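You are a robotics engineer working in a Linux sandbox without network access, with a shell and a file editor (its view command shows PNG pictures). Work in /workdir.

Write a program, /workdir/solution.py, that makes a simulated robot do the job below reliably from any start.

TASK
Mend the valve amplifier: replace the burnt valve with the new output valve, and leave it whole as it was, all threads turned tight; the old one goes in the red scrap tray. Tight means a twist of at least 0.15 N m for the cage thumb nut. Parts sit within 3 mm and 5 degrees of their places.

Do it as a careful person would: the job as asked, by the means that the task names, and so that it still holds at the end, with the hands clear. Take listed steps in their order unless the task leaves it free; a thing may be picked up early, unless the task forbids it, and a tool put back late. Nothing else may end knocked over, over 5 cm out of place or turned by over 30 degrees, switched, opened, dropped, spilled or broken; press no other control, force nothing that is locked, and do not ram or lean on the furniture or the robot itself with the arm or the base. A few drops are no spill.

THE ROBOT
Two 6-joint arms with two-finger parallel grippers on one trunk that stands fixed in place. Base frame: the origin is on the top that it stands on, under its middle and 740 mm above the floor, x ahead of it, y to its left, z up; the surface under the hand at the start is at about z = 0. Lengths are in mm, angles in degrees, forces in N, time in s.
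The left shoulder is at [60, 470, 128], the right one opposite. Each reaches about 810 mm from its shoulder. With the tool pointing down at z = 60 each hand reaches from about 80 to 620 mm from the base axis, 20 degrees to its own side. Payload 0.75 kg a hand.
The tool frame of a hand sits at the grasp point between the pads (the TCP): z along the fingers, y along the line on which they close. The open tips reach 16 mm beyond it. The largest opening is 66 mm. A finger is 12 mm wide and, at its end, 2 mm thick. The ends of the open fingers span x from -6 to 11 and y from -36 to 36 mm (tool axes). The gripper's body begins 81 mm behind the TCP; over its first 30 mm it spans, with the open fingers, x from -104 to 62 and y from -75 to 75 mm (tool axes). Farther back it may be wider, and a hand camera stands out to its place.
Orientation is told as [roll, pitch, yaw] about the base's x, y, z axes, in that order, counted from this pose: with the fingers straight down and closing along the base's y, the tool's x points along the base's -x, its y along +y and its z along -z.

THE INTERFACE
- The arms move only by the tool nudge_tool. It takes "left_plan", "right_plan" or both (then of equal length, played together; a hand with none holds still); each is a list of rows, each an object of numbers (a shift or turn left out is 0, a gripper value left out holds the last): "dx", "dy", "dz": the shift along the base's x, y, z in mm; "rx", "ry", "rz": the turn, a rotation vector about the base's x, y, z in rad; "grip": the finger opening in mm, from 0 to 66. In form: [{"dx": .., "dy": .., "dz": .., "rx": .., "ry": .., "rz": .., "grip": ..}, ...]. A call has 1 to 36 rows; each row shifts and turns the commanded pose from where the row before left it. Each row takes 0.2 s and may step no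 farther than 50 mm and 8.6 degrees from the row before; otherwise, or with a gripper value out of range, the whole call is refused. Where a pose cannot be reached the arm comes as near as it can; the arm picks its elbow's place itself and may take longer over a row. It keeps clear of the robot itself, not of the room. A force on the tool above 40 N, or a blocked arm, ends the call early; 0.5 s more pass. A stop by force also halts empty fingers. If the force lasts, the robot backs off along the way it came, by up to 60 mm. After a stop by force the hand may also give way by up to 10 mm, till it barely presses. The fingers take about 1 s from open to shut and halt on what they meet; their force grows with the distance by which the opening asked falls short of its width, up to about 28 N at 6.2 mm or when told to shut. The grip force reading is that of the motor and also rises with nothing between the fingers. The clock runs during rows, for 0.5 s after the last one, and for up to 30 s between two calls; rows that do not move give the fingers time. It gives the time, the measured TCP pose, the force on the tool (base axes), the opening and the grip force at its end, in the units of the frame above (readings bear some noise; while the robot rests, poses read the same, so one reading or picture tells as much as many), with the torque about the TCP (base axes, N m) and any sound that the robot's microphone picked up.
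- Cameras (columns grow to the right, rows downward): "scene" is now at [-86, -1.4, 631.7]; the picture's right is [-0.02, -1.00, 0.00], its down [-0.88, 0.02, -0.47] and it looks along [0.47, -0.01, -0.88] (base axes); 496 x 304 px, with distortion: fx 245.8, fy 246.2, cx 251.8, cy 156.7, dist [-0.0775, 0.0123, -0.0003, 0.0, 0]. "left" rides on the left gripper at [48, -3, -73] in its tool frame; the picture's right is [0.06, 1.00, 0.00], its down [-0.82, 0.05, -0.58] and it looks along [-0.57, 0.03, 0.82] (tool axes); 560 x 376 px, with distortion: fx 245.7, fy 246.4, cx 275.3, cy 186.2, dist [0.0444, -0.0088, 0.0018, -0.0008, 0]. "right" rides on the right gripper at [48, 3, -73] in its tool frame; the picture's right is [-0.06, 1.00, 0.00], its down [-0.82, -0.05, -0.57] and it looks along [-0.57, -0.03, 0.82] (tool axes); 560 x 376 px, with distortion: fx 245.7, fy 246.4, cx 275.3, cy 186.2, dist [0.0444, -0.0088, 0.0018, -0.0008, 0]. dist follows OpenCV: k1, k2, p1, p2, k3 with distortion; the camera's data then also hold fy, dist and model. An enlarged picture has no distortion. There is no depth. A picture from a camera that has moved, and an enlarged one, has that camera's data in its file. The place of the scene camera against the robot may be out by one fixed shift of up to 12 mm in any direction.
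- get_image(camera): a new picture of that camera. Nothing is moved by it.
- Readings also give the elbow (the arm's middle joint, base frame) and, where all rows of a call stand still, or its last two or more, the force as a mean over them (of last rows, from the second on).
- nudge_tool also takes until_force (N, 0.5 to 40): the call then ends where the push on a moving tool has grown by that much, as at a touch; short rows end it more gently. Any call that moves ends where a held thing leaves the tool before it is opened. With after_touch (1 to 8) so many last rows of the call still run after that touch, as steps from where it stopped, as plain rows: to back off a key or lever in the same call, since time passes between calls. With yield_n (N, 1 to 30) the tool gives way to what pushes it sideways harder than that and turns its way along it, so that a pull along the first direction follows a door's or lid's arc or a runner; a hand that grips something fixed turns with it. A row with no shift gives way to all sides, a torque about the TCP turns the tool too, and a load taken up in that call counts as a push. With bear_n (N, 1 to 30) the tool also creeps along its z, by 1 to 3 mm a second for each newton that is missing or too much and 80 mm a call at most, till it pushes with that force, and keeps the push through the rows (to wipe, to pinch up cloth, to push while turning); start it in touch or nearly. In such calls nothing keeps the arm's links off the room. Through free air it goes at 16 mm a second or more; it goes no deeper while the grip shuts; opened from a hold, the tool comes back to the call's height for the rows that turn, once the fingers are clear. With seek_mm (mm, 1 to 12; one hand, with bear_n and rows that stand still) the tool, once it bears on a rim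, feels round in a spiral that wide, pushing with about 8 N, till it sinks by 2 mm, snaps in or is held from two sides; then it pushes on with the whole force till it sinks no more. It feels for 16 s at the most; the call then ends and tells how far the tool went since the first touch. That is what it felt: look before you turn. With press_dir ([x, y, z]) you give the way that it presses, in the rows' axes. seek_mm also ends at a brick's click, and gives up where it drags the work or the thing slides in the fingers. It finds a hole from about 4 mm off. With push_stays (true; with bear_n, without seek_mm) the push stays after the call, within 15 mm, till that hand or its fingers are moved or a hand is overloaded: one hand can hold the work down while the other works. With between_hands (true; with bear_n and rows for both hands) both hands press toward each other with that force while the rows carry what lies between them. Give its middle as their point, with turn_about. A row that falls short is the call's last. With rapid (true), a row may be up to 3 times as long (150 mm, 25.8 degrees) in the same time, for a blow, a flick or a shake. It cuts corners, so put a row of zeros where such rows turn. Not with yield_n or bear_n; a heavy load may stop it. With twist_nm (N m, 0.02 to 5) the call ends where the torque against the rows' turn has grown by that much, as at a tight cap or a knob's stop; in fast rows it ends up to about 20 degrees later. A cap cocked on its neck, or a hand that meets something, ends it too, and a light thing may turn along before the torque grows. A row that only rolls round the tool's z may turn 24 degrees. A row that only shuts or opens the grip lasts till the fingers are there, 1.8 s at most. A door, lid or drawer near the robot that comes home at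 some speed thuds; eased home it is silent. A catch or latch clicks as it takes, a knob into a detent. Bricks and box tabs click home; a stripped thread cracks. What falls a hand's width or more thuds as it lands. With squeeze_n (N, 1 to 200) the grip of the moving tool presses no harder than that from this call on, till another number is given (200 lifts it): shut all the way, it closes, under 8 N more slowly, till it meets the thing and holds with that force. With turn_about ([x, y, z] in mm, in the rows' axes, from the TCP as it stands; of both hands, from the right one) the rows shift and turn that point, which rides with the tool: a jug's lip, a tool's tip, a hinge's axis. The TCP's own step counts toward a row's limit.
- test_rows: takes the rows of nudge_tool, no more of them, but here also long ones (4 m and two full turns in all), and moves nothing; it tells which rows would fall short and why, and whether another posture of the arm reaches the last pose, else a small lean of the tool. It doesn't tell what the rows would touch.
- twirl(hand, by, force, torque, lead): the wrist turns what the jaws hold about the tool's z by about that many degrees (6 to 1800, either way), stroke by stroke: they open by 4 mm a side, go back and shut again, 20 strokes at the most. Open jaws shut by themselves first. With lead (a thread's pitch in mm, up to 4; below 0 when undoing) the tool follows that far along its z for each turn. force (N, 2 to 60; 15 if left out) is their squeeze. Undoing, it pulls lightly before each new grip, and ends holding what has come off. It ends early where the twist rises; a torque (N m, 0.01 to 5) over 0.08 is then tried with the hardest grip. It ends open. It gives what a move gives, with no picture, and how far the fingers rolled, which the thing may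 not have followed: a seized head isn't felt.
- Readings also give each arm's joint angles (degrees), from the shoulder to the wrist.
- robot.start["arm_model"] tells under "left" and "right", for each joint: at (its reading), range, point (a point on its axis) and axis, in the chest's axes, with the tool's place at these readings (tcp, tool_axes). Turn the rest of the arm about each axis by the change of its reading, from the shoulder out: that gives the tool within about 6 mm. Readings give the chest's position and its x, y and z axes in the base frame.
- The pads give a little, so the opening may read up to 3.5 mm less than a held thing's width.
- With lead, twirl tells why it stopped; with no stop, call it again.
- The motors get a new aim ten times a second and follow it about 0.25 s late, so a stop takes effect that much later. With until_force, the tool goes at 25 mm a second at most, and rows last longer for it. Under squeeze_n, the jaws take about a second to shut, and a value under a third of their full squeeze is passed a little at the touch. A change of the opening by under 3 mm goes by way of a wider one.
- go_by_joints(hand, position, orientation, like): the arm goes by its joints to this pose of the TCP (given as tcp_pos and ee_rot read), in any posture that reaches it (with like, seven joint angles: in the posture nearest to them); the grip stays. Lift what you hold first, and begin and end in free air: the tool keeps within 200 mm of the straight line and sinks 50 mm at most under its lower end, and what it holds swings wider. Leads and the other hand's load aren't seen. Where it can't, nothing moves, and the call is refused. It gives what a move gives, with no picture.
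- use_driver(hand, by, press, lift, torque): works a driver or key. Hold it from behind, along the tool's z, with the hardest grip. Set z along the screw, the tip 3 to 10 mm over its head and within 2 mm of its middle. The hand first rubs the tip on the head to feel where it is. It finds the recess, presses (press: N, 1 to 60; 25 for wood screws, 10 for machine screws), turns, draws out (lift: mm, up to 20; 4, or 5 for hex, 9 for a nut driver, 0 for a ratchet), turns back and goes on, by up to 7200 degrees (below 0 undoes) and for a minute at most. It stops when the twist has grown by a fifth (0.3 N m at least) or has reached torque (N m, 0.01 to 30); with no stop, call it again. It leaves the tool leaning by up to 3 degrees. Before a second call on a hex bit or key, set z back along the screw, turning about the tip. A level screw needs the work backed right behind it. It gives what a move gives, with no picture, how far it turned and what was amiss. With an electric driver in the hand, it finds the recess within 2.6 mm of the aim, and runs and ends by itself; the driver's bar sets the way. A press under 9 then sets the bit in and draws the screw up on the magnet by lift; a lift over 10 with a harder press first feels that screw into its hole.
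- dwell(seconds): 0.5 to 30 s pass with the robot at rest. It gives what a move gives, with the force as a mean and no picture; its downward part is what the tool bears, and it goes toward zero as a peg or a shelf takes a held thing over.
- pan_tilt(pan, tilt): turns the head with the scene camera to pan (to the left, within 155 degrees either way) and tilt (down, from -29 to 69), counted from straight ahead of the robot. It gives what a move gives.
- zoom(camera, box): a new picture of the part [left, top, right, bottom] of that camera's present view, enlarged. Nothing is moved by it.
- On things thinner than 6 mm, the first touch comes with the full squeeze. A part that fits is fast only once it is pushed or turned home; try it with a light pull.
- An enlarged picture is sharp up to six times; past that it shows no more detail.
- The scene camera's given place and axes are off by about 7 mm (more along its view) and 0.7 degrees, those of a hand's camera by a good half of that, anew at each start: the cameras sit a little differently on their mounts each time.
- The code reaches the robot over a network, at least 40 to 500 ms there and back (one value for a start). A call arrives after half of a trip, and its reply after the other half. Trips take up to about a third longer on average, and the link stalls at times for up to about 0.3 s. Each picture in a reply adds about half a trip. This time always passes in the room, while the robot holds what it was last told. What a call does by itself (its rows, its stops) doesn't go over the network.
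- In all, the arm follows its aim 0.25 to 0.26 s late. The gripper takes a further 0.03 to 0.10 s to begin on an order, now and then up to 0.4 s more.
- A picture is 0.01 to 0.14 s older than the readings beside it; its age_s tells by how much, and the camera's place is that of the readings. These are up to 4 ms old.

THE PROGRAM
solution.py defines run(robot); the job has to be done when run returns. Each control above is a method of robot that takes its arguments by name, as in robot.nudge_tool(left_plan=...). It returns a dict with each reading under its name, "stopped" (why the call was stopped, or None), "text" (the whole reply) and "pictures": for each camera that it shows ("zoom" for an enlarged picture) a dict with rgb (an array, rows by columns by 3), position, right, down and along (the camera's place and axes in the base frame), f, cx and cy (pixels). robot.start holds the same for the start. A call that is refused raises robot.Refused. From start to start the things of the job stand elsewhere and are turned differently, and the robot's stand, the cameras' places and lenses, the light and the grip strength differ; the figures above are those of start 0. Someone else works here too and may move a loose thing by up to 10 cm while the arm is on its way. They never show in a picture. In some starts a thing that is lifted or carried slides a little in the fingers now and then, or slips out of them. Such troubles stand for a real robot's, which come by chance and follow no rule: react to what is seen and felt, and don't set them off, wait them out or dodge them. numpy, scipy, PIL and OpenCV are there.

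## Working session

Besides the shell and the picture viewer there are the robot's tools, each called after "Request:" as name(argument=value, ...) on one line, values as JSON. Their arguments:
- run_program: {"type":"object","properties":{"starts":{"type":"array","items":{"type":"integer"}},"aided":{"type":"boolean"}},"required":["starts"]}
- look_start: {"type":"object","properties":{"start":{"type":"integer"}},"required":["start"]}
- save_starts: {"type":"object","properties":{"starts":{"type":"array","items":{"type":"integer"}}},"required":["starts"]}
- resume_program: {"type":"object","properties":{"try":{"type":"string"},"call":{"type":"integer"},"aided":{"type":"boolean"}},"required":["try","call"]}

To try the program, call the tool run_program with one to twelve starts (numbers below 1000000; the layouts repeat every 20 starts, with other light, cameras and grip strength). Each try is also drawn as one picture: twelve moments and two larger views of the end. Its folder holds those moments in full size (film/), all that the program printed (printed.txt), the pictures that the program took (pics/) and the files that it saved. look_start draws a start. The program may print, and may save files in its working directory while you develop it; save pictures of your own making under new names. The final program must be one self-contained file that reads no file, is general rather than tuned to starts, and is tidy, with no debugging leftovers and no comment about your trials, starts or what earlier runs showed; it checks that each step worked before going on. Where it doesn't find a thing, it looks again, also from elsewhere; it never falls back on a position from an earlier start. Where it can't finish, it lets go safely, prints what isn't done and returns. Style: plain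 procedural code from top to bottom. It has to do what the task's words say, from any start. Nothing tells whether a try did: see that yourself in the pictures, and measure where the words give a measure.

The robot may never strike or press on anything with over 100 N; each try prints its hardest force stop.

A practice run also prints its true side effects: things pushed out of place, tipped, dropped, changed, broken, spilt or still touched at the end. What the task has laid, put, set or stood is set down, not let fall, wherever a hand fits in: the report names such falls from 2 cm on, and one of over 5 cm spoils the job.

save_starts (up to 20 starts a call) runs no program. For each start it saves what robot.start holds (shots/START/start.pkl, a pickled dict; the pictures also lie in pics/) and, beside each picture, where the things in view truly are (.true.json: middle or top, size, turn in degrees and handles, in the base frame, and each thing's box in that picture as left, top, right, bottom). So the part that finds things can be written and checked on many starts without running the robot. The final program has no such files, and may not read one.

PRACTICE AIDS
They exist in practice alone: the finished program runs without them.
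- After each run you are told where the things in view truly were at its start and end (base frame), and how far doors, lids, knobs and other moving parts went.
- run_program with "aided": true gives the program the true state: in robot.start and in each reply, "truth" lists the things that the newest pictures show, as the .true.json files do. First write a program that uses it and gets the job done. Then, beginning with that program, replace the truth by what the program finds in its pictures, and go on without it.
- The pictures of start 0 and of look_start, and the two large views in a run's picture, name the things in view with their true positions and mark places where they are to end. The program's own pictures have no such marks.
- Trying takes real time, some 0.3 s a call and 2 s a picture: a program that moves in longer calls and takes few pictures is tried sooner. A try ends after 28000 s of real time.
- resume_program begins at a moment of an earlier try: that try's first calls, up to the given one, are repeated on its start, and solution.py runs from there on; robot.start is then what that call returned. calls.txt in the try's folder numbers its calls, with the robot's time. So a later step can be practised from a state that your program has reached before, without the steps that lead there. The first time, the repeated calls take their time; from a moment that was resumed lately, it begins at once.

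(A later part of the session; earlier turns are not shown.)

```bash
cd /workdir && awk '/STEP fitting/{f=1} f' runs/043_start518/dbg.txt | grep "TROUBLE\|rearrange\|survey\|take \|valve \[" | cut -c1-330 | head -60
```

```text
[160] survey {'tray': '[  92.03 -275.32    0.  ] tilt [ 0.06 -0.07] yaw 0.1', 'new valve': '[-141.   -203.78   17.57] tilt [87.04 13.65] yaw 98.9', 'left nut': '[ 23.8  213.24   0.07] tilt [-0.03  0.02] yaw 0.0', 'right nut': '[ -24.75 -204.64    0.03] tilt [0.02 0.05] yaw -0.0', 'cage': '[ 89.17 342.17   0.2 ] tilt [0.31 0.06] 
[160] rearrange new valve right 4 [-141.   -203.78   17.57] tilt [87.04 13.65] yaw 98.9 tool [-151.03 -139.93   23.42] tilt [19.76  3.1 ] yaw 98.9 to 92 [-157.49  -65.22   17.64] tilt [ 76.2  -44.02] yaw 60.0 [-125.16   -9.23   23.37] tilt [17.23 -9.95] yaw 60.0
[188] survey {'tray': '[  92.04 -275.33   -0.01] tilt [ 0.06 -0.07] yaw 0.1', 'left nut': '[ 23.82 213.22   0.07] tilt [-0.04  0.02] yaw 0.0', 'right nut': '[ -24.75 -204.64    0.03] tilt [0.02 0.05] yaw -0.0', 'cage': '[ 89.22 342.18   0.18] tilt [0.31 0.07] yaw 0.2', 'burnt valve': '[  90.32 -313.8    21.3 ] tilt [88.05 -2.13]
[188] rearrange new valve left 4 [-156.2   -62.48   17.49] tilt [ 76.1 -44. ] yaw 60.0 tool [-127.04  -12.04   21.73] tilt [-25.97  15.01] yaw 60.0 to 0 [-120.   36.    0.] tilt [0. 0.] yaw -0.0 [-126.37   36.     58.07] tilt [  0.  -62.1] yaw 0.0
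[221] survey {'tray': '[  92.05 -275.35   -0.02] tilt [ 0.07 -0.07] yaw 0.1', 'left nut': '[ 23.78 213.27   0.08] tilt [-0.03  0.02] yaw 0.0', 'right nut': '[ -24.75 -204.64    0.03] tilt [0.02 0.05] yaw -0.0', 'cage': '[ 89.78 342.99  -0.56] tilt [0.41 0.12] yaw 0.2', 'burnt valve': '[  90.33 -313.8    21.3 ] tilt [88.05 -2.11]
[221] rearrange new valve left 0 [-148.54  -75.29   17.34] tilt [45.36 75.47] yaw 149.0 tool [-180.5   -56.1    23.66] tilt [15.45 25.72] yaw 149.0 to 92 [-114.78   -1.49   17.64] tilt [44.02 76.2 ] yaw 150.0 [-147.07   17.15   23.93] tilt [14.97 25.93] yaw 150.0
[228] TROUBLE fitting the new valve a pose is out of reach 
[243] survey {'tray': '[  91.92 -275.99    0.28] tilt [-0.09 -0.12] yaw 0.1', 'left nut': '[ 23.78 213.14   0.07] tilt [-0.05  0.03] yaw 0.0', 'right nut': '[ -25.04 -204.9     0.09] tilt [0.02 0.02] yaw -0.0', 'cage': '[ 89.36 341.81  -0.01] tilt [0.16 0.08] yaw 0.1', 'burnt valve': '[  90.33 -314.33   21.49] tilt [88.05 -2.09]
[250] survey {'tray': '[  92.12 -276.05    0.23] tilt [-0.05 -0.16] yaw 0.1', 'left nut': '[ 23.81 213.11   0.08] tilt [-0.05  0.01] yaw 0.0', 'right nut': '[ -24.93 -204.82    0.07] tilt [0.02 0.02] yaw -0.0', 'cage': '[ 89.21 341.75   0.05] tilt [0.17 0.08] yaw 0.0', 'burnt valve': '[  90.34 -314.41   21.42] tilt [88.05 -2.07]
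[250] rearrange new valve left 4 [-145.8   -68.7    17.54] tilt [38.07 79.43] yaw 154.3 tool [-178.23  -53.11   23.29] tilt [17.34 36.05] yaw 154.3 to 92 [-189.22   41.49   17.64] tilt [-43.9  -76.27] yaw -30.0 [-158.05   23.49   23.35] tilt [-19.96 -34.57] yaw -30.0
[263] TROUBLE fitting the new valve a pose is out of reach 
[278] survey {'tray': '[  92.16 -276.06    0.21] tilt [-0.06 -0.15] yaw 0.1', 'left nut': '[ 23.76 213.14   0.08] tilt [-0.05  0.01] yaw 0.0', 'right nut': '[ -24.93 -204.83    0.05] tilt [0.01 0.03] yaw -0.0', 'cage': '[ 89.14 341.69   0.05] tilt [0.16 0.09] yaw 0.1', 'burnt valve': '[  90.32 -314.4    21.43] tilt [88.06 -2.06]
[285] survey {'tray': '[  92.17 -276.08    0.2 ] tilt [-0.05 -0.15] yaw 0.1', 'left nut': '[ 23.74 213.15   0.08] tilt [-0.05  0.02] yaw 0.0', 'right nut': '[ -24.93 -204.81    0.06] tilt [0.02 0.02] yaw -0.0', 'cage': '[ 89.14 341.69   0.03] tilt [0.14 0.1 ] yaw 0.0', 'burnt valve': '[  90.26 -314.42   21.41] tilt [88.05 -2.16]
[285] rearrange new valve left 4 [-145.82  -68.64   17.56] tilt [38.07 79.44] yaw 154.3 tool [-177.7   -53.31   22.94] tilt [19.5  40.56] yaw 154.3 to 92 [-189.22   41.49   17.64] tilt [-43.9  -76.27] yaw -30.0 [-158.57   23.79   22.97] tilt [-22.46 -38.9 ] yaw -30.0
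[338] survey {'tray': '[  92.07 -275.92    0.22] tilt [-0.1  -0.12] yaw -0.1', 'left nut': '[ 23.77 213.12   0.08] tilt [-0.05  0.01] yaw 0.0', 'right nut': '[ -24.93 -204.83    0.05] tilt [0.01 0.03] yaw -0.0', 'cage': '[ 89.14 341.69   0.02] tilt [0.13 0.1 ] yaw 0.0', 'burnt valve': '[  90.35 -314.41   21.44] tilt [88.04 -2.04
[338] rearrange new valve left 4 [-184.63   28.49   17.45] tilt [-34.44 -80.83] yaw -23.0 tool [-125.31    3.28   22.99] tilt [ 0. -0.] yaw 157.0 to 92 [-189.22   57.49   17.64] tilt [-44.07 -76.17] yaw -30.0 [-133.41   25.27   23.34] tilt [-0.07 -0.12] yaw 150.0
[377] survey {'tray': '[  92.14 -276.05    0.23] tilt [-0.07 -0.15] yaw 0.1', 'left nut': '[ 23.72 213.14   0.08] tilt [-0.05  0.03] yaw 0.0', 'right nut': '[ -24.93 -204.83    0.06] tilt [0.01 0.03] yaw -0.0', 'cage': '[ 89.14 341.69   0.03] tilt [0.15 0.1 ] yaw 0.0', 'burnt valve': '[  90.31 -314.44   21.38] tilt [88.04 -2.15]
[377] rearrange new valve left 4 [-186.96   55.63   17.55] tilt [-43.35 -76.54] yaw -29.5 tool [-130.88   23.85   23.2 ] tilt [ 0. -0.] yaw 150.5 to 92 [-189.22   57.49   17.64] tilt [-43.99 -76.22] yaw -30.0 [-133.4    25.26   23.34] tilt [-0.02 -0.03] yaw 150.0
[408] survey {'tray': '[  92.18 -276.1     0.2 ] tilt [-0.05 -0.15] yaw 0.1', 'left nut': '[ 23.72 213.16   0.07] tilt [-0.05  0.04] yaw 0.0', 'right nut': '[ -24.92 -204.84    0.05] tilt [0.01 0.02] yaw -0.0', 'cage': '[ 89.14 341.69   0.03] tilt [0.15 0.1 ] yaw 0.0', 'burnt valve': '[  90.32 -314.43   21.37] tilt [88.04 -2.14]
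[408] rearrange new valve left 4 [-185.72   56.52   17.4 ] tilt [-43.58 -76.41] yaw -29.7 tool [-129.73   24.58   23.05] tilt [ 0. -0.] yaw 150.3 to 92 [-189.22   57.49   17.64] tilt [-43.99 -76.21] yaw -30.0 [-133.4    25.26   23.34] tilt [-0.02 -0.03] yaw 150.0
[436] survey {'tray': '[  92.08 -275.88    0.25] tilt [-0.1  -0.12] yaw -0.1', 'left nut': '[ 23.75 213.13   0.07] tilt [-0.05  0.03] yaw 0.0', 'right nut': '[ -24.92 -204.84    0.05] tilt [0.02 0.02] yaw -0.0', 'cage': '[ 89.14 341.69   0.03] tilt [0.14 0.1 ] yaw 0.0', 'burnt valve': '[  90.3  -314.43   21.39] tilt [88.04 -2.13
[436] rearrange new valve left 4 [-185.67   57.55   17.44] tilt [-43.86 -76.25] yaw -29.9 tool [-129.79   25.42   23.1 ] tilt [0. 0.] yaw 150.1 to 92 [-189.22   57.49   17.64] tilt [-44.   -76.21] yaw -30.0 [-133.4    25.26   23.34] tilt [-0.02 -0.03] yaw 150.0
[453] TROUBLE fitting the new valve there is no good grip on the new valve 
[466] survey {'tray': '[  92.16 -276.07    0.22] tilt [-0.06 -0.15] yaw 0.1', 'left nut': '[ 23.74 213.15   0.07] tilt [-0.05  0.02] yaw 0.0', 'right nut': '[ -24.92 -204.87    0.04] tilt [0.02 0.02] yaw -0.0', 'cage': '[ 89.14 341.69   0.04] tilt [0.14 0.1 ] yaw 0.0', 'burnt valve': '[  90.32 -314.43   21.43] tilt [88.05 -2.08]
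[473] survey {'tray': '[  92.19 -276.11    0.19] tilt [-0.05 -0.16] yaw 0.1', 'left nut': '[ 23.73 213.17   0.08] tilt [-0.04  0.02] yaw 0.0', 'right nut': '[ -24.94 -204.85    0.05] tilt [0.02 0.02] yaw -0.0', 'cage': '[ 89.14 341.7    0.03] tilt [0.14 0.1 ] yaw 0.0', 'burnt valve': '[  90.32 -314.46   21.37] tilt [88.04 -2.16]
[473] rearrange new valve left 4 [-186.3    57.08   17.43] tilt [-43.3  -76.52] yaw -29.5 tool [-130.2    25.32   23.04] tilt [-0.  0.] yaw 150.5 to 92 [-189.22   57.49   17.64] tilt [-43.99 -76.22] yaw -30.0 [-133.4    25.26   23.34] tilt [-0.04 -0.07] yaw 150.0
[502] survey {'tray': '[  92.13 -275.94    0.23] tilt [-0.1  -0.12] yaw -0.1', 'left nut': '[ 23.76 213.13   0.08] tilt [-0.05  0.01] yaw 0.0', 'right nut': '[ -24.93 -204.82    0.06] tilt [0.02 0.02] yaw -0.0', 'cage': '[ 89.14 341.7    0.02] tilt [0.14 0.1 ] yaw 0.0', 'burnt valve': '[  90.33 -314.46   21.37] tilt [88.04 -2.15
[502] rearrange new valve left 4 [-185.45   56.59   17.29] tilt [-43.62 -76.45] yaw -29.7 tool [-129.46   24.64   23.01] tilt [ 0. -0.] yaw 150.3 to 92 [-189.22   57.49   17.64] tilt [-43.99 -76.21] yaw -30.0 [-133.39   25.26   23.34] tilt [0.01 0.01] yaw 150.0
[527] survey {'tray': '[  92.15 -276.1     0.22] tilt [-0.06 -0.15] yaw 0.1', 'left nut': '[ 23.77 213.14   0.07] tilt [-0.05  0.01] yaw 0.0', 'right nut': '[ -24.93 -204.83    0.06] tilt [0.01 0.03] yaw -0.0', 'cage': '[ 89.14 341.7    0.04] tilt [0.14 0.09] yaw 0.0', 'burnt valve': '[  90.33 -314.45   21.38] tilt [88.05 -2.12]
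[527] rearrange new valve left 4 [-185.3    56.71   17.51] tilt [-43.65 -76.39] yaw -29.8 tool [-129.34   24.73   23.19] tilt [-0.  0.] yaw 150.3 to 92 [-189.22   57.49   17.64] tilt [-43.99 -76.21] yaw -30.0 [-133.4    25.26   23.34] tilt [-0.01 -0.02] yaw 150.0
[555] survey {'tray': '[  92.16 -275.95    0.23] tilt [-0.11 -0.15] yaw 0.0', 'left nut': '[ 23.77 213.15   0.07] tilt [-0.05  0.01] yaw 0.0', 'right nut': '[ -24.93 -204.84    0.06] tilt [0.01 0.03] yaw -0.0', 'cage': '[ 89.14 341.7    0.03] tilt [0.14 0.1 ] yaw 0.0', 'burnt valve': '[  90.33 -314.44   21.38] tilt [88.05 -2.12]
[555] rearrange new valve left 4 [-185.37   56.11   17.54] tilt [-43.78 -76.31] yaw -29.8 tool [-129.46   24.03   23.21] tilt [ 0. -0.] yaw 150.2 to 92 [-189.22   57.49   17.64] tilt [-44.   -76.21] yaw -30.0 [-133.39   25.26   23.34] tilt [-0.01 -0.02] yaw 150.0
[580] survey {'tray': '[  92.17 -276.1     0.22] tilt [-0.06 -0.15] yaw 0.1', 'left nut': '[ 23.73 213.14   0.08] tilt [-0.05  0.03] yaw 0.0', 'right nut': '[ -24.92 -204.85    0.05] tilt [0.02 0.02] yaw -0.0', 'cage': '[ 89.13 341.7    0.03] tilt [0.14 0.1 ] yaw 0.0', 'burnt valve': '[  90.32 -314.45   21.37] tilt [88.04 -2.15]
[580] rearrange new valve left 4 [-185.89   56.69   17.46] tilt [-43.54 -76.47] yaw -29.7 tool [-129.87   24.8    23.16] tilt [ 0. -0.] yaw 150.3 to 92 [-189.22   57.49   17.64] tilt [-43.99 -76.21] yaw -30.0 [-133.39   25.26   23.34] tilt [-0. -0.] yaw 150.0
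[604] TROUBLE fitting the new valve there is no good grip on the new valve 
[617] survey {'tray': '[  92.12 -275.93    0.21] tilt [-0.1  -0.11] yaw -0.1', 'left nut': '[ 23.74 213.15   0.08] tilt [-0.05  0.02] yaw 0.0', 'right nut': '[ -24.94 -204.84    0.05] tilt [0.02 0.02] yaw -0.0', 'cage': '[ 89.11 341.68   0.03] tilt [0.14 0.11] yaw 0.0', 'burnt valve': '[  90.31 -314.43   21.38] tilt [88.04 -2.13
[624] survey {'tray': '[  92.16 -276.07    0.21] tilt [-0.06 -0.15] yaw 0.1', 'left nut': '[ 23.75 213.15   0.08] tilt [-0.05  0.01] yaw 0.0', 'right nut': '[ -24.93 -204.83    0.05] tilt [0.01 0.03] yaw -0.0', 'cage': '[ 89.12 341.69   0.03] tilt [0.14 0.1 ] yaw 0.0', 'burnt valve': '[  90.31 -314.43   21.37] tilt [88.05 -2.12]
[624] rearrange new valve left 4 [-185.36   57.21   17.43] tilt [-43.59 -76.42] yaw -29.7 tool [-129.37   25.27   23.09] tilt [-0. -0.] yaw 150.3 to 92 [-189.22   57.49   17.64] tilt [-43.99 -76.21] yaw -30.0 [-133.4    25.26   23.34] tilt [-0.01 -0.02] yaw 150.0
[650] survey {'tray': '[  92.13 -276.07    0.21] tilt [-0.05 -0.12] yaw 0.0', 'left nut': '[ 23.76 213.11   0.08] tilt [-0.06  0.01] yaw 0.0', 'right nut': '[ -24.92 -204.86    0.04] tilt [0.01 0.03] yaw -0.0', 'cage': '[ 89.12 341.69   0.03] tilt [0.15 0.11] yaw 0.0', 'burnt valve': '[  90.3  -314.44   21.38] tilt [88.04 -2.16]
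[650] rearrange new valve left 4 [-186.19   57.43   17.4 ] tilt [-43.52 -76.45] yaw -29.7 tool [-130.17   25.53   23.06] tilt [-0. -0.] yaw 150.3 to 92 [-189.22   57.49   17.64] tilt [-43.99 -76.21] yaw -30.0 [-133.4    25.26   23.34] tilt [-0.01 -0.03] yaw 150.0
[677] survey {'tray': '[  92.16 -276.06    0.21] tilt [-0.06 -0.16] yaw 0.1', 'left nut': '[ 23.78 213.12   0.08] tilt [-0.06  0.01] yaw 0.0', 'right nut': '[ -24.94 -204.83    0.05] tilt [0.02 0.03] yaw -0.0', 'cage': '[ 89.12 341.69   0.03] tilt [0.14 0.1 ] yaw 0.0', 'burnt valve': '[  90.28 -314.43   21.39] tilt [88.04 -2.17]
[677] rearrange new valve left 4 [-185.45   56.14   17.39] tilt [-43.5  -76.49] yaw -29.6 tool [-129.42   24.26   23.08] tilt [-0.  0.] yaw 150.4 to 92 [-173.49   73.22   17.64] tilt [-76.21 -44.01] yaw -60.0 [-141.26   17.39   23.34] tilt [-0.01 -0.  ] yaw 120.0
[709] survey {'tray': '[  92.16 -276.08    0.2 ] tilt [-0.05 -0.15] yaw 0.1', 'left nut': '[ 23.74 213.14   0.08] tilt [-0.05  0.02] yaw 0.0', 'right nut': '[ -24.93 -204.82    0.06] tilt [0.02 0.03] yaw -0.0', 'cage': '[ 89.13 341.69   0.03] tilt [0.15 0.11] yaw 0.0', 'burnt valve': '[  90.3  -314.43   21.38] tilt [88.05 -2.14]
[709] rearrange new valve right 4 [-167.54   71.68   17.82] tilt [-75.24 -45.47] yaw -58.9 tool [-132.05   12.91   23.09] tilt [25.68 15.51] yaw 121.1 to 0 [ -24. -268.    0.] tilt [0. 0.] yaw -60.0 [ -27.89 -261.27   68.42] tilt [-53.77 -31.05] yaw 120.0
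[723] TROUBLE fitting the new valve the new valve slipped out of the fingers 
[740] survey {'tray': '[  92.16 -276.1     0.21] tilt [-0.06 -0.14] yaw 0.1', 'left nut': '[ 23.73 213.15   0.08] tilt [-0.05  0.02] yaw 0.0', 'right nut': '[ -24.93 -204.81    0.06] tilt [0.02 0.02] yaw -0.0', 'cage': '[ 89.13 341.7    0.02] tilt [0.13 0.11] yaw 0.0', 'burnt valve': '[  90.32 -314.43   21.37] tilt [88.05 -2.12]
[747] survey {'tray': '[  92.08 -276.07    0.23] tilt [-0.06 -0.12] yaw 0.1', 'left nut': '[ 23.75 213.15   0.08] tilt [-0.05  0.01] yaw 0.0', 'right nut': '[ -24.92 -204.83    0.05] tilt [0.01 0.02] yaw -0.0', 'cage': '[ 89.13 341.69   0.02] tilt [0.14 0.1 ] yaw 0.0', 'burnt valve': '[  90.33 -314.43   21.37] tilt [88.04 -2.13]
[747] rearrange new valve left 4 [-163.36   -3.93   17.58] tilt [-73.17 -48.96] yaw -56.3 tool [-123.51  -63.63   21.01] tilt [29.11 19.43] yaw -56.3 to 0 [-120.   36.    0.] tilt [0. 0.] yaw 0.1 [-125.89   36.     71.62] tilt [ -0.   -56.96] yaw -0.0
[809] survey {'tray': '[  92.16 -276.1     0.21] tilt [-0.06 -0.15] yaw 0.1', 'left nut': '[ 23.75 213.15   0.08] tilt [-0.05  0.02] yaw 0.0', 'right nut': '[ -24.92 -204.84    0.04] tilt [0.02 0.02] yaw -0.0', 'cage': '[ 89.13 341.69   0.02] tilt [0.14 0.1 ] yaw 0.0', 'burnt valve': '[  90.33 -314.43   21.37] tilt [88.04 -2.13]
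[809] rearrange new valve left 4 [-123.29   25.82   17.61] tilt [46.3  74.93] yaw 148.3 tool [-182.82   62.56   22.49] tilt [-21.01 -34.04] yaw -31.7 to 0 [-120.   36.    0.] tilt [0. 0.] yaw -0.1 [-127.22   36.     69.75] tilt [ -0.   -51.92] yaw 180.0
[867] survey {'tray': '[  92.09 -276.07    0.23] tilt [-0.06 -0.13] yaw 0.1', 'left nut': '[ 23.74 213.16   0.07] tilt [-0.05  0.02] yaw 0.0', 'right nut': '[ -24.94 -204.81    0.06] tilt [0.02 0.02] yaw -0.0', 'cage': '[ 89.12 341.69   0.04] tilt [0.15 0.11] yaw 0.0', 'burnt valve': '[  90.32 -314.43   21.36] tilt [88.04 -2.14]
[867] rearrange new valve left 4 [-126.46   46.96   17.62] tilt [ 44.67 -75.81] yaw 30.5 tool [-68.94  80.84  23.4 ] tilt [ 2.54 -4.31] yaw 30.5 to 92 [-189.22   14.51   17.64] tilt [ 44.01 -76.2 ] yaw 30.0 [-131.4    47.89   23.44] tilt [ 2.51 -4.34] yaw 30.0
[928] survey {'tray': '[  92.16 -276.1     0.21] tilt [-0.06 -0.14] yaw 0.1', 'left nut': '[ 23.76 213.14   0.08] tilt [-0.06  0.01] yaw 0.0', 'right nut': '[ -24.93 -204.82    0.06] tilt [0.01 0.02] yaw -0.0', 'cage': '[ 89.12 341.69   0.03] tilt [0.14 0.1 ] yaw 0.0', 'burnt valve': '[  90.33 -314.44   21.36] tilt [88.04 -2.14]
[928] rearrange new valve left 4 [-184.06    9.78   17.31] tilt [ 45.35 -75.1 ] yaw 31.1 tool [-146.42   32.49   22.82] tilt [-20.66  34.25] yaw -148.9 to 0 [-120.   36.    0.] tilt [0. 0.] yaw 0.0 [-127.25   36.     43.71] tilt [  0.   -52.27] yaw -180.0
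[949] TROUBLE fitting the new valve the fingers did not get the new valve 
[963] survey {'tray': '[  92.09 -275.86    0.2 ] tilt [-0.07 -0.11] yaw -0.0', 'left nut': '[ 23.72 213.14   0.08] tilt [-0.06  0.02] yaw 0.0', 'right nut': '[ -24.93 -204.81    0.05] tilt [0.02 0.02] yaw -0.0', 'cage': '[ 89.09 341.71   0.03] tilt [0.16 0.1 ] yaw 0.1', 'burnt valve': '[  90.19 -314.33   21.47] tilt [88.02 -2.24
[970] survey {'tray': '[  92.07 -275.95    0.23] tilt [-0.07 -0.12] yaw 0.0', 'left nut': '[ 23.76 213.11   0.07] tilt [-0.05  0.01] yaw 0.0', 'right nut': '[ -24.93 -204.78    0.07] tilt [0.02 0.03] yaw -0.0', 'cage': '[ 89.09 341.71   0.04] tilt [0.16 0.1 ] yaw 0.1', 'burnt valve': '[  90.35 -314.36   21.43] tilt [88.05 -2.01]
[970] rearrange new valve left 4 [-184.23   10.69   17.36] tilt [ 45.11 -75.39] yaw 30.9 tool [-146.5    33.26   22.96] tilt [-20.53  34.33] yaw -149.1 to 0 [-120.   36.    0.] tilt [0. 0.] yaw 0.0 [-127.24   36.     43.72] tilt [  0.   -52.15] yaw -180.0
[1022] survey {'tray': '[  92.13 -276.03    0.22] tilt [-0.07 -0.13] yaw 0.1', 'left nut': '[ 23.72 213.13   0.07] tilt [-0.05  0.02] yaw 0.0', 'right nut': '[ -24.92 -204.79    0.06] tilt [0.02 0.03] yaw -0.0', 'cage': '[ 89.09 341.7    0.03] tilt [0.16 0.11] yaw 0.0', 'burnt valve': '[  90.33 -314.36   21.42] tilt [88.05 -2.05
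[1022] rearrange new valve left 4 [-106.46   21.52   17.56] tilt [ 60.11 -64.07] yaw 43.3 tool [-76.27  49.95  24.06] tilt [-0. -0.] yaw 43.3 to 92 [-189.22   14.51   17.64] tilt [ 43.84 -76.3 ] yaw 30.0 [-153.32   35.24   24.25] tilt [ 0.07 -0.13] yaw 30.0
```

```bash
cd /workdir && cat dev/p2_arm.py dev/p3_move.py
```

```text
# ---------------------------------------------------------------- the arms, and where their hands truly are

# The errors of an arm: joint offsets, the shift and turn of its foot and of its tool, and what is left locally.
ERROR_SIZES = np.r_[np.array([1.5, 1.5, 1.5, 3.5, 3, 3]) * DEG, [10] * 3, [1 * DEG] * 3, [1] * 3, [.3 * DEG] * 3,
                    [1] * 3, [.25 * DEG] * 3]
POSE_WEIGHTS = np.array([1, 1, 1, 150, 150, 150])


def chain(hand, q):
    """For rows of joint angles (rad): the axes and points of the six joints, and the tool's pose as it is read."""
    arm, q = S[hand]['model'], np.atleast_2d(q)
    T, axes, points = np.tile(np.eye(4), (len(q), 1, 1)), [], []
    for axis, point, angle in zip(arm['axis'], arm['point'], (q - arm['at']).T):
        axes.append(T[:, :3, :3] @ axis)
        points.append(T[:, :3, :3] @ point + T[:, :3, 3])
        K, joint = np.cross(np.eye(3), axis), np.tile(np.eye(4), (len(q), 1, 1))
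        joint[:, :3, :3] += np.sin(angle)[:, None, None] * K + (1 - np.cos(angle))[:, None, None] * (K @ K)
        joint[:, :3, 3] = point - joint[:, :3, :3] @ point
        T = T @ joint
    return np.stack(axes, 1), np.stack(points, 1), T @ arm['tool']


def reading(hand, q):
    return chain(hand, q)[2][0]


def true_chain(hand, q):
    """The same as chain, with the arm's errors as they are known, in the amplifier's frame."""
    errors = S[hand]['errors']
    axes, points, T = chain(hand, q + errors[:6])
    foot = shifted(np.eye(4), errors[6:12], S[hand]['model']['point'][0])
    T = foot @ T @ frame(errors[12:15], turn(errors[15:18]))
    T[:, :3, 3] += errors[18:21]
    T[:, :3, :3] = turn(errors[21:24]) @ T[:, :3, :3]
    foot = inv(S['amp']) @ foot
    return axes @ foot[:3, :3].T, put(foot, points), inv(S['amp']) @ T


def tool(hand):
    """The best guess at the true pose of the tool, in the amplifier's frame."""
    return true_chain(hand, S[hand]['q'])[2][0]


def solve(hand, T, q, model=true_chain):
    """The joint angles near q at which the tool is at T, or None."""
    for _ in range(40):
        axes, points, now = (part[0] for part in model(hand, q))
        miss = between(now, T) * POSE_WEIGHTS
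        if np.linalg.norm(miss) < 0.02:
            return q
        J = np.vstack([np.cross(axes, now[:3, 3] - points).T, axes.T]) * POSE_WEIGHTS[:, None]
        q = q + np.linalg.solve(J.T @ J + 20 * np.eye(6), J.T @ miss) / max(1, np.linalg.norm(miss) / 80)
    return None


def note_reading(hand, T):
    rough = np.array(S['now'][hand + '_joint angles'])[JOINTS] * DEG
    q = solve(hand, T, rough, chain)
    S[hand]['q'] = rough if q is None or np.abs(q - rough).max() > 0.1 else q


def call(name, **arguments):
    reply = getattr(S['robot'], name)(**arguments)
    sounds = ' '.join(row for row in reply['text'].splitlines() if row.startswith('heard'))
    S['valves_out'] += sounds.count('pop') - sounds.count('snap')
    if 'left_tcp_pos' in reply:
        before, S['now'] = S.get('now'), reply
        for hand in SIDE:
            if not before or any(before[hand + key] != reply[hand + key] for key in ('_tcp_pos', '_ee_rot')):
                R = Rot.from_euler('xyz', reply[hand + '_ee_rot'], degrees=True).as_matrix() @ FINGERS_DOWN
                note_reading(hand, frame(reply[hand + '_tcp_pos'] + S[hand]['bias'], R))
    return reply


def gap(hand):
    return S['now'][hand + '_finger_gap']


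def nominal_mount(hand):
    s = SIDE[hand]
    axes = [[0.0599 * s, 0.9982, 0], [-0.8168, 0.049 * s, -0.575], [-0.574, 0.0344 * s, 0.8182]]
    return frame((47.7, -2.9 * s, -73.9), Rot.from_matrix(np.array(axes).T).as_matrix())


def look(hand):
    """A picture of a hand's camera, placed in the tool's frame."""
    H = S[hand]
    view = make_view(call('get_image', camera=hand)['pictures'][hand])
    read = view['T'] @ inv(nominal_mount(hand))
    note_reading(hand, read)
    H['bias'] = H['bias'] + 0.4 * np.clip(read[:3, 3] - S['now'][hand + '_tcp_pos'] - H['bias'], -1, 1)
    view['T'] = H['mount']
    for s in (1, -1):
        hide(view, (FINGER_HULL + [0, gap(hand) / 2, 0]) * [1, s, 1])
    other = inv(tool(hand)) @ tool(OTHER[hand])
    if np.linalg.norm(other[:3, 3]) < 350:
        for box in BODY_BOXES + ((-20, 20, -45, 45, -81, 16),):
            hide(view, put(other, corners(box)))
    return view


def placed(view, T):
    return dict(view, T=T @ view['T'])


def calibrate_camera(hand):
    """Finds the camera's place on the hand from the outline of the open fingers. Tells whether it matched."""
    view, E, mount = look(hand), finger_shape(gap(hand)), nominal_mount(hand)
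    view.update(T=mount, hidden=np.zeros_like(view['hidden']))
    steps = lattice(span(10, .5), span(10, .5), span(12, 1.5), 0, 0, 0)
    best = max((fit([view], lambda eye: E, np.eye(4), spread(4, .3), mount[:3, 3], (4, 3, 2, 2), x) for _, x in
                best_steps(view, lambda eye: E, np.eye(4), steps, mount[:3, 3], (2, 2, 4, 1, 1, 1), 6)),
               key=lambda f: f['score'])
    S[hand]['mount'] = inv(best['T']) @ mount
    dbg('mount', hand, best['score'], best['x'][:3], best['x'][3:] / DEG)
    return best['score'] > 0.75


def error_effects(hand):
    """How each error of the arm shifts and turns its tool, in the amplifier's frame."""
    axes, points, T = (part[0] for part in true_chain(hand, S[hand]['q']))
    tcp, base = T[:3, 3], np.kron(np.eye(2), S['amp'][:3, :3].T)
    lever = np.block([[np.eye(3), np.cross(np.eye(3), tcp - points[0]).T], [np.zeros((3, 3)), np.eye(3)]])
    return np.hstack([np.vstack([np.cross(axes, tcp - points).T, axes.T]), lever @ base,
                      np.kron(np.eye(2), T[:3, :3]), base])


def take_bearing(hand, view, wide=False):
    """Learns the arm's errors from the amplifier's edges in a picture of its camera. Tells whether they matched."""
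    H, view = S[hand], dict(view)
    if H['held']:
        hide(view, put(H['hold'], kind(H['held'])['hull']), 8)
    way = between(H['last_bearing'], reading(hand, H['q']))
    keep = np.exp(-0.002 - np.linalg.norm(way[:3]) / 150 - np.linalg.norm(way[3:]) / 2)
    fade = np.r_[np.ones(18), np.full(6, keep)]
    H['errors'], H['last_bearing'] = H['errors'] * fade, reading(hand, H['q'])
    H['cov'] = H['cov'] * np.outer(fade, fade) + np.diag((1 - fade ** 2) * ERROR_SIZES ** 2)
    J = error_effects(hand)
    T, cov = tool(hand), J @ H['cov'] @ J.T
    views, tcp, eye = [placed(view, T)], T[:3, 3], put(T, H['mount'][:3, 3])
    fits = [fit(views, amp_shape, np.eye(4), cov, tcp, reaches) for reaches in ((3, 2, 2), (8, 5, 3, 2, 2))]
    if max(f['score'] for f in fits) < 0.6 and fits[0]['count'] > 60 or wide:
        turns, maps, starts = lattice(0, 0, 0, *[span(9, 1) * DEG] * 3), edge_maps(view), []
        for offset in ((0, 0, 0), (9, 9, 0), (9, -9, 0), (-9, 9, 0), (-9, -9, 0)):
            steps = best_steps(views[0], amp_shape, frame(offset), turns, eye, .045, 2, maps)
            starts += [between(frame(tcp), shifted(frame(tcp + offset), x, eye)) for _, x in steps]
        fits += [fit(views, amp_shape, np.eye(4), cov, tcp, x=x) for x in starts]
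    best = max(fits, key=lambda f: f['score'] - 0.01 * min(np.linalg.norm(f['x'][:3]), 10))
    good = best['score'] > 0.4 + 0.01 * min(np.linalg.norm(best['x'][:3]), 10) and best['count'] > 40
    if good:
        gain = H['cov'] @ J.T @ np.linalg.inv(cov)
        for _ in range(2):
            H['errors'] = H['errors'] + gain @ between(tool(hand), inv(best['T']) @ T)
        H['cov'] = H['cov'] - gain @ (cov - np.linalg.inv(np.linalg.inv(cov) + best['info'])) @ gain.T
    dbg_fit('bearing ' + hand, views, amp_shape, best)
    return good


def begin(robot):
    S.clear()
    S.update(robot=robot, amp=np.eye(4), scene_fix=np.eye(4), clutter=None, lost=set(), misses=[], valves_out=0,
             at={name: T for name, T in SEATS.items() if name != 'new valve'})
    chest = np.array(robot.start['chest position'])
    for hand in SIDE:
        told = robot.start['arm_model'][hand]
        end = frame(told['tcp'] + chest, Rot.from_matrix(np.array(told['tool_axes']).T).as_matrix())
        axis, point = np.array(told['axis'])[JOINTS], np.array(told['point'])[JOINTS] + chest
        axis[5], point[5] = end[:3, 2] * np.sign(end[:3, 2] @ axis[5]), put(end, (0, 0, -95))
        model = dict(axis=axis / np.linalg.norm(axis, axis=1)[:, None], point=point, tool=end,
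                     at=np.array(told['at'])[JOINTS] * DEG)
        S[hand] = dict(model=model, errors=np.zeros(24), cov=np.diag(ERROR_SIZES ** 2), mount=nominal_mount(hand),
                       bias=np.zeros(3), last_bearing=np.eye(4), sag=np.zeros(6), held=None, hold=None, aim=None,
                       nut_height=0., free_twists=[])
    call('dwell', seconds=0.5)
# ---------------------------------------------------------------- moving the soft arms

GIVE = 1 / np.array([43, 265, 227, 10, 37, 10.4])               # of each joint, in rad for a N m
FRICTION = np.array([.26, .45, .42, .1, .1, .3]) * DEG          # how far a joint trails its aim
ARM_WEIGHT = np.array([0, 9, 9, 0, 0, 0])                       # what the motors leave uncarried, in N at the tool
TOO_FINE = np.array([.02, .06, .08, .1, .1, .15]) * DEG         # turns that are not worth trying
MOST_SAG = 2.5 * DEG
ROLL = np.eye(6)[5]


def aims_for(hand, Q, way=0., push=0.):
    """What to command for the joints to stop at Q, having turned that way, while the tool pushes down."""
    axes, points, T = chain(hand, Q)
    lever = np.cross(axes, T[:, None, :3, 3] - points)[..., 2] / 1000
    load = kind(S[hand]['held'])['weight'] if S[hand]['held'] else 0
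    return Q + S[hand]['sag'] + FRICTION * way + GIVE * lever * (ARM_WEIGHT + load - push)


def rows_of(hand, plan):
    """Rows for a plan, which is a list of (joint angles, opening or None), each with the aim that it leads to."""
    rows, last = [], S[hand]['aim']
    for aim, opening in plan:
        step = between(*chain(hand, [last, aim])[2])
        most = 23.5 if np.array_equal(aim[:5], last[:5]) else 8.2
        n = int(1 + max(np.linalg.norm(step[:3]) / 47, np.linalg.norm(step[3:]) / DEG / most))
        aims = [last + (aim - last) * k / n for k in range(n)] + [aim]
        poses = chain(hand, aims)[2]
        for k in range(n):
            row = dict(zip(('dx', 'dy', 'dz', 'rx', 'ry', 'rz'), between(poses[k], poses[k + 1]).round(7).tolist()))
            rows.append((row if opening is None else dict(row, grip=float(opening)), aims[k + 1]))
        last = aim
    return rows


def play(plans, **options):
    """Plays the plans of one hand or of both, and checks that nothing was hit or lost."""
    rows = {hand: rows_of(hand, plan) for hand, plan in plans.items()}
    n = max(map(len, rows.values()))
    for k in range(0, n, 36):
        parts = {hand: (r + [({'dx': 0.}, r[-1][1])] * (n - len(r)))[k:k + 36] for hand, r in rows.items()}
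        reply = call('nudge_tool', **{h + '_plan': [row for row, _ in part] for h, part in parts.items()}, **options)
        trouble = reply['stopped'] or 'out of reach' in reply['text'] and 'a pose is out of reach'
        for hand, part in parts.items():
            S[hand]['aim'] = aims_for(hand, S[hand]['q'])[0] if trouble else part[-1][1]
        for hand in plans:
            name = S[hand]['held']
            if name and gap(hand) < 0.6 * kind(name)['width']:
                S['at'][name], S[hand]['held'] = tool(hand) @ S[hand]['hold'], None
                S['lost'].add(name)
                raise Missed(f'the {name} slipped out of the fingers')
        if trouble:
            raise Missed(trouble)
    return reply


def set_grip(hand, opening, **options):
    return play({hand: [(S[hand]['aim'], opening)]}, **options)


def relax(hand, push=0.):
    """Takes the aim back to where the arm is, so that it no longer presses on what it touches."""
    play({hand: [(aims_for(hand, S[hand]['q'], push=push)[0], None)]})


def follow(hand, Q, opening=None, push=None):
    """Goes through the joint angles Q, a row for each. Without a push the way is free, and the arm's sag is learnt."""
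    H = S[hand]
    way = np.clip(np.diff(np.vstack([H['q'], Q]), axis=0) / TOO_FINE * 2, -1, 1) * (abs(Q - H['q']) > TOO_FINE).any(0)
    aims = aims_for(hand, Q, way, (push or 0) * np.linspace(0, 1, len(Q) + 1)[1:, None])
    play({hand: [(aim, opening) for aim in aims] + [(aims[-1], None)]})
    if push is None:
        gain = np.array([.35, .5, .3, .2, .15, .2]) * abs(way[-1])
        H['sag'] = np.clip(H['sag'] + gain * np.clip(Q[-1] - H['q'], -.5 * DEG, .5 * DEG), -MOST_SAG, MOST_SAG)


def move(hand, T, pace=8., opening=None, push=None):
    """Moves the tool straight to T, by so many mm a row."""
    start, Q = tool(hand), [S[hand]['q']]
    step = between(start, T)
    n = int(1 + max(np.linalg.norm(step[:3]) / pace, np.linalg.norm(step[3:]) / DEG / 4))
    for k in range(1, n + 1):
        Q.append(solve(hand, shifted(start, step * k / n), Q[-1]))
        if Q[-1] is None:
            raise Missed(f'the {hand} hand cannot reach')
    follow(hand, np.array(Q[1:]), opening, push)


def stray(hand, T):
    """How far the fingertips, or the tips of what they hold, are from their places for T. Height counts little."""
    H = S[hand]
    P = put(H['hold'], kind(H['held'])['tips']) if H['held'] else [(0, 20, 10), (0, -20, 10)]
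    return np.linalg.norm((put(tool(hand), P) - put(T, P)) * [1, 1, 0.2], axis=1).max()


def settle(hand, T, within=0.6, tries=6):
    """Brings the tool to T exactly."""
    for _ in range(tries):
        if stray(hand, T) < within:
            break
        move(hand, T)
    dbg('settled', hand, _, stray(hand, T), between(tool(hand), T) * [1, 1, 1, 57, 57, 57])


def touch_down(hand, T, heights):
    """Lowers the tool to these heights over T in turn, till it is held up. Tells how far above T it is."""
    for height in heights:
        move(hand, raised(T, height), 2, push=0)
        if tool(hand)[2, 3] - T[2, 3] - height > 5:
            break
    dbg('touched', hand, height, between(tool(hand), T) * [1, 1, 1, 57, 57, 57], S['now'][hand + '_force'])
    return tool(hand)[2, 3] - T[2, 3]


# ---------------------------------------------------------------- keeping clear of things

BODY_BOXES = ((-30, 30, -75, 75, -111, -81), (-104, -30, -25, 25, -140, -81), (36, 62, -21, 21, -120, -60),
              (-32, 32, -32, 32, -230, -111))
EASY_RANGE = np.array([(-170, 170), (-100, 66), (33, 152), (-70, 70), (25, 120), (-163, 163)]) * DEG
FULL_RANGE = np.array([(-174, 174), (-103, 69), (18, 160), (-80, 80), (15, 125), (-173, 173)]) * DEG
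BODY_POINTS = np.vstack([lattice(*[np.linspace(a, b, 2 + (b - a) // 32) for a, b in zip(box[0::2], box[1::2])])
                         for box in BODY_BOXES])
FINGER_POINTS = np.vstack([FINGER_HULL] + [line(FINGER_HULL[a], FINGER_HULL[b], 4)[:, :3]
                                           for a, b in ((1, 3), (0, 7), (2, 4), (2, 6), (4, 5), (1, 6))])


def obstacles(hand, ignore):
    """Rows of (pose, box, rounding): the amplifier, the robot's trunk and shoulders, the other hand, loose things."""
    amp, base = np.eye(4), inv(S['amp'])
    found = [(amp, box, 0) for box in AMP_BOXES + (KNOBS,)]
    found += [(amp, (0, 0, y, y, DECK, 128), 16) for y in (-VALVE_Y, VALVE_Y)]
    found += [(amp, (0, 0, y, y, DECK, 63), 3) for y in (-STUD_Y, STUD_Y)]
    found += [(base, (0, 0, 0, 0, 0, 30), 55), (base, (-12, 12, -12, 12, 0, 95), 27),
              (base @ frame((10, 0, 0), turn((0, -0.2, 0))), (0, 0, 0, 0, 0, 700), 29)]
    found += [(base, (20, 60, y, y, -100, 60), 95) for y in (-470, 470)]
    found += [(tool(OTHER[hand]), box, 0) for box in BODY_BOXES + ((-20, 20, -45, 45, -81, 16),)]
    for name, T in S['at'].items():
        if name not in ignore and name not in S['lost']:
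            found += [(T, box, kind(name)['rounding']) for box in kind(name)['boxes']]
    return found


def room(P, blocks):
    """How far each of the points P is from the nearest obstacle, or from what else stands on the table."""
    nearest = clutter_distance(P)
    for T, box, rounding in blocks:
        Q = put(inv(T), P)
        d = np.maximum(np.array(box[0::2]) - Q, Q - np.array(box[1::2]))
        nearest = np.minimum(nearest, np.linalg.norm(np.maximum(d, 0), axis=-1) + np.minimum(d.max(-1), 0) - rounding)
    return nearest


def clearance(hand, Q, opening, ignore=(), carried=np.zeros((0, 3)), floor=0.):
    """For rows of joint angles: the least room round the gripper, the forearm and the carried points."""
    _, joints, T = true_chain(hand, Q)
    finger, blocks = FINGER_POINTS + [0, opening / 2, 0], obstacles(hand, ignore)
    P = np.vstack([finger, finger * [1, -1, 1], BODY_POINTS, carried]) @ T[:, :3, :3].transpose(0, 2, 1)
    forearm = joints[:, 4, None] + np.linspace(0, 1, 8)[:, None] * (joints[:, 2] - joints[:, 4])[:, None]
    P += T[:, None, :3, 3]
    return np.min([room(P, blocks).min(1), P[..., 2].min(1) - floor, room(forearm, blocks).min(1) - 40], 0)


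def posture(hand, T, limits=EASY_RANGE):
    """Joint angles within the limits that bring the tool to T; or None."""
    arm, q = S[hand]['model'], np.array([0, 15, 75, 0, 90, 0]) * DEG
    out, was = put(S['amp'] @ T, (0, 0, -200)) - arm['point'][1], reading(hand, q)[:3, 3] - arm['point'][1]
    if not 230 < np.linalg.norm(out) < 615:
        return None
    q[0] = arm['axis'][0, 2] * wrap((np.arctan2(out[1], out[0]) - np.arctan2(was[1], was[0])) / DEG) * DEG
    axes, _, now = (part[0] for part in true_chain(hand, q))
    q[5] = np.arctan2(axes[5] @ np.cross(now[:3, 1], T[:3, 1]), now[:3, 1] @ T[:3, 1])
    q = solve(hand, T, q)
    if q is None:
        return None
    q[5] = wrap(q[5] / DEG) * DEG
    return q if (np.clip(q, *limits.T) == q).all() else None


def fits_at(hand, poses, opening, ignore=(), margin=4.):
    """Whether the hand reaches all these poses and has that much room there. Only the table may be nearer."""
    Q = []
    for T in poses:
        Q.append(posture(hand, T))
        if Q[-1] is None or abs(Q[-1][5] - Q[0][5]) > 2:
            return False
        if clearance(hand, Q[-1], opening, ignore, floor=1 - margin)[0] < margin:
            return False
    return True


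def eased(hand, stops, pace):
    """Joint angles, row by row, that lead gently from stop to stop."""
    Q = []
    for a, b in zip(stops, stops[1:]):
        far = np.linalg.norm(between(*chain(hand, [a, b])[2])[:3])
        t = np.linspace(0, 1, int(2 + 1.5 * max(far / pace, np.abs(b - a).max() / DEG / 7)))[1:, None]
        Q.append(a + (b - a) * t * t * (3 - 2 * t))
    return np.vstack(Q)


def way_points(hand, goal, top):
    """Joint angles for places round the two ends of a way and round its middle, up to well over the height top."""
    found = []
    for q, wide in ((S[hand]['q'], 70), (goal, 70), ((S[hand]['q'] + goal) / 2, 140)):
        T = true_chain(hand, q)[2][0]
        heights = np.r_[np.arange(top - 60, T[2, 3], -60), top + np.array([0, 35, 80, 140])]
        found += [solve(hand, frame(T[:3, 3] * [1, 1, 0] + shift, T[:3, :3]), q)
                  for shift in lattice(span(wide, 70), span(wide, 70), heights)]
    return [q for q in found if q is not None and (np.clip(q, *FULL_RANGE.T) == q).all()]


def clear_way(hand, goal, opening, margin):
    """The stops of a short way to the joint angles goal that keeps that margin, but for its tight ends; or None."""
    H = S[hand]
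    carried = put(H['hold'], kind(H['held'])['hull']) if H['held'] else np.zeros((0, 3))
    stops = np.array([H['q'], goal])
    ends, at_ends = true_chain(hand, stops)[2][:, :3, 3], clearance(hand, stops, opening, carried=carried)

    def is_clear(Q):
        far = np.linalg.norm(true_chain(hand, Q)[2][:, None, :3, 3] - ends, axis=2)
        return clearance(hand, Q, opening, carried=carried) > np.minimum((at_ends + 0.2 * far).min(1) - 2, margin)

    if not is_clear(eased(hand, stops, 18)).all():
        more = np.array(way_points(hand, goal, ends[:, 2].max()) + [goal])
        stops = np.vstack([stops, more[is_clear(more)]])
    places = np.c_[true_chain(hand, stops)[2][:, :3, 3], 60 * stops]
    cost, checked = 30 + np.linalg.norm(places[:, None] - places, axis=2), set()
    for _ in range(1500):
        onward, way = dijkstra(cost, indices=1, return_predecessors=True)[1], [0]
        if onward[0] < 0:
            break
        while way[-1] != 1:
            way.append(onward[way[-1]])
        for a, b in zip(way, way[1:]):
            if (a, b) not in checked and not is_clear(eased(hand, stops[[a, b]], 18)).all():
                cost[a, b] = cost[b, a] = np.inf
                break
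            checked.add((a, b))
        else:
            dbg('travel', hand, _, places[way[1:], :3].round().tolist(), 'ends', at_ends, margin)
            return stops[way]
    return None


def travel(hand, T, opening=None):
    """Goes to T by a short way that is clear."""
    goal = posture(hand, T, FULL_RANGE)
    if goal is None:
        raise Missed(f'the {hand} hand cannot reach')
    for margin in (14, 3):
        stops = clear_way(hand, goal, max(gap(hand), opening or 0), margin)
        if stops is not None:
            return follow(hand, eased(hand, stops, 20 if S[hand]['held'] else 32), opening)
    raise Missed(f'the {hand} hand finds no clear way')
```

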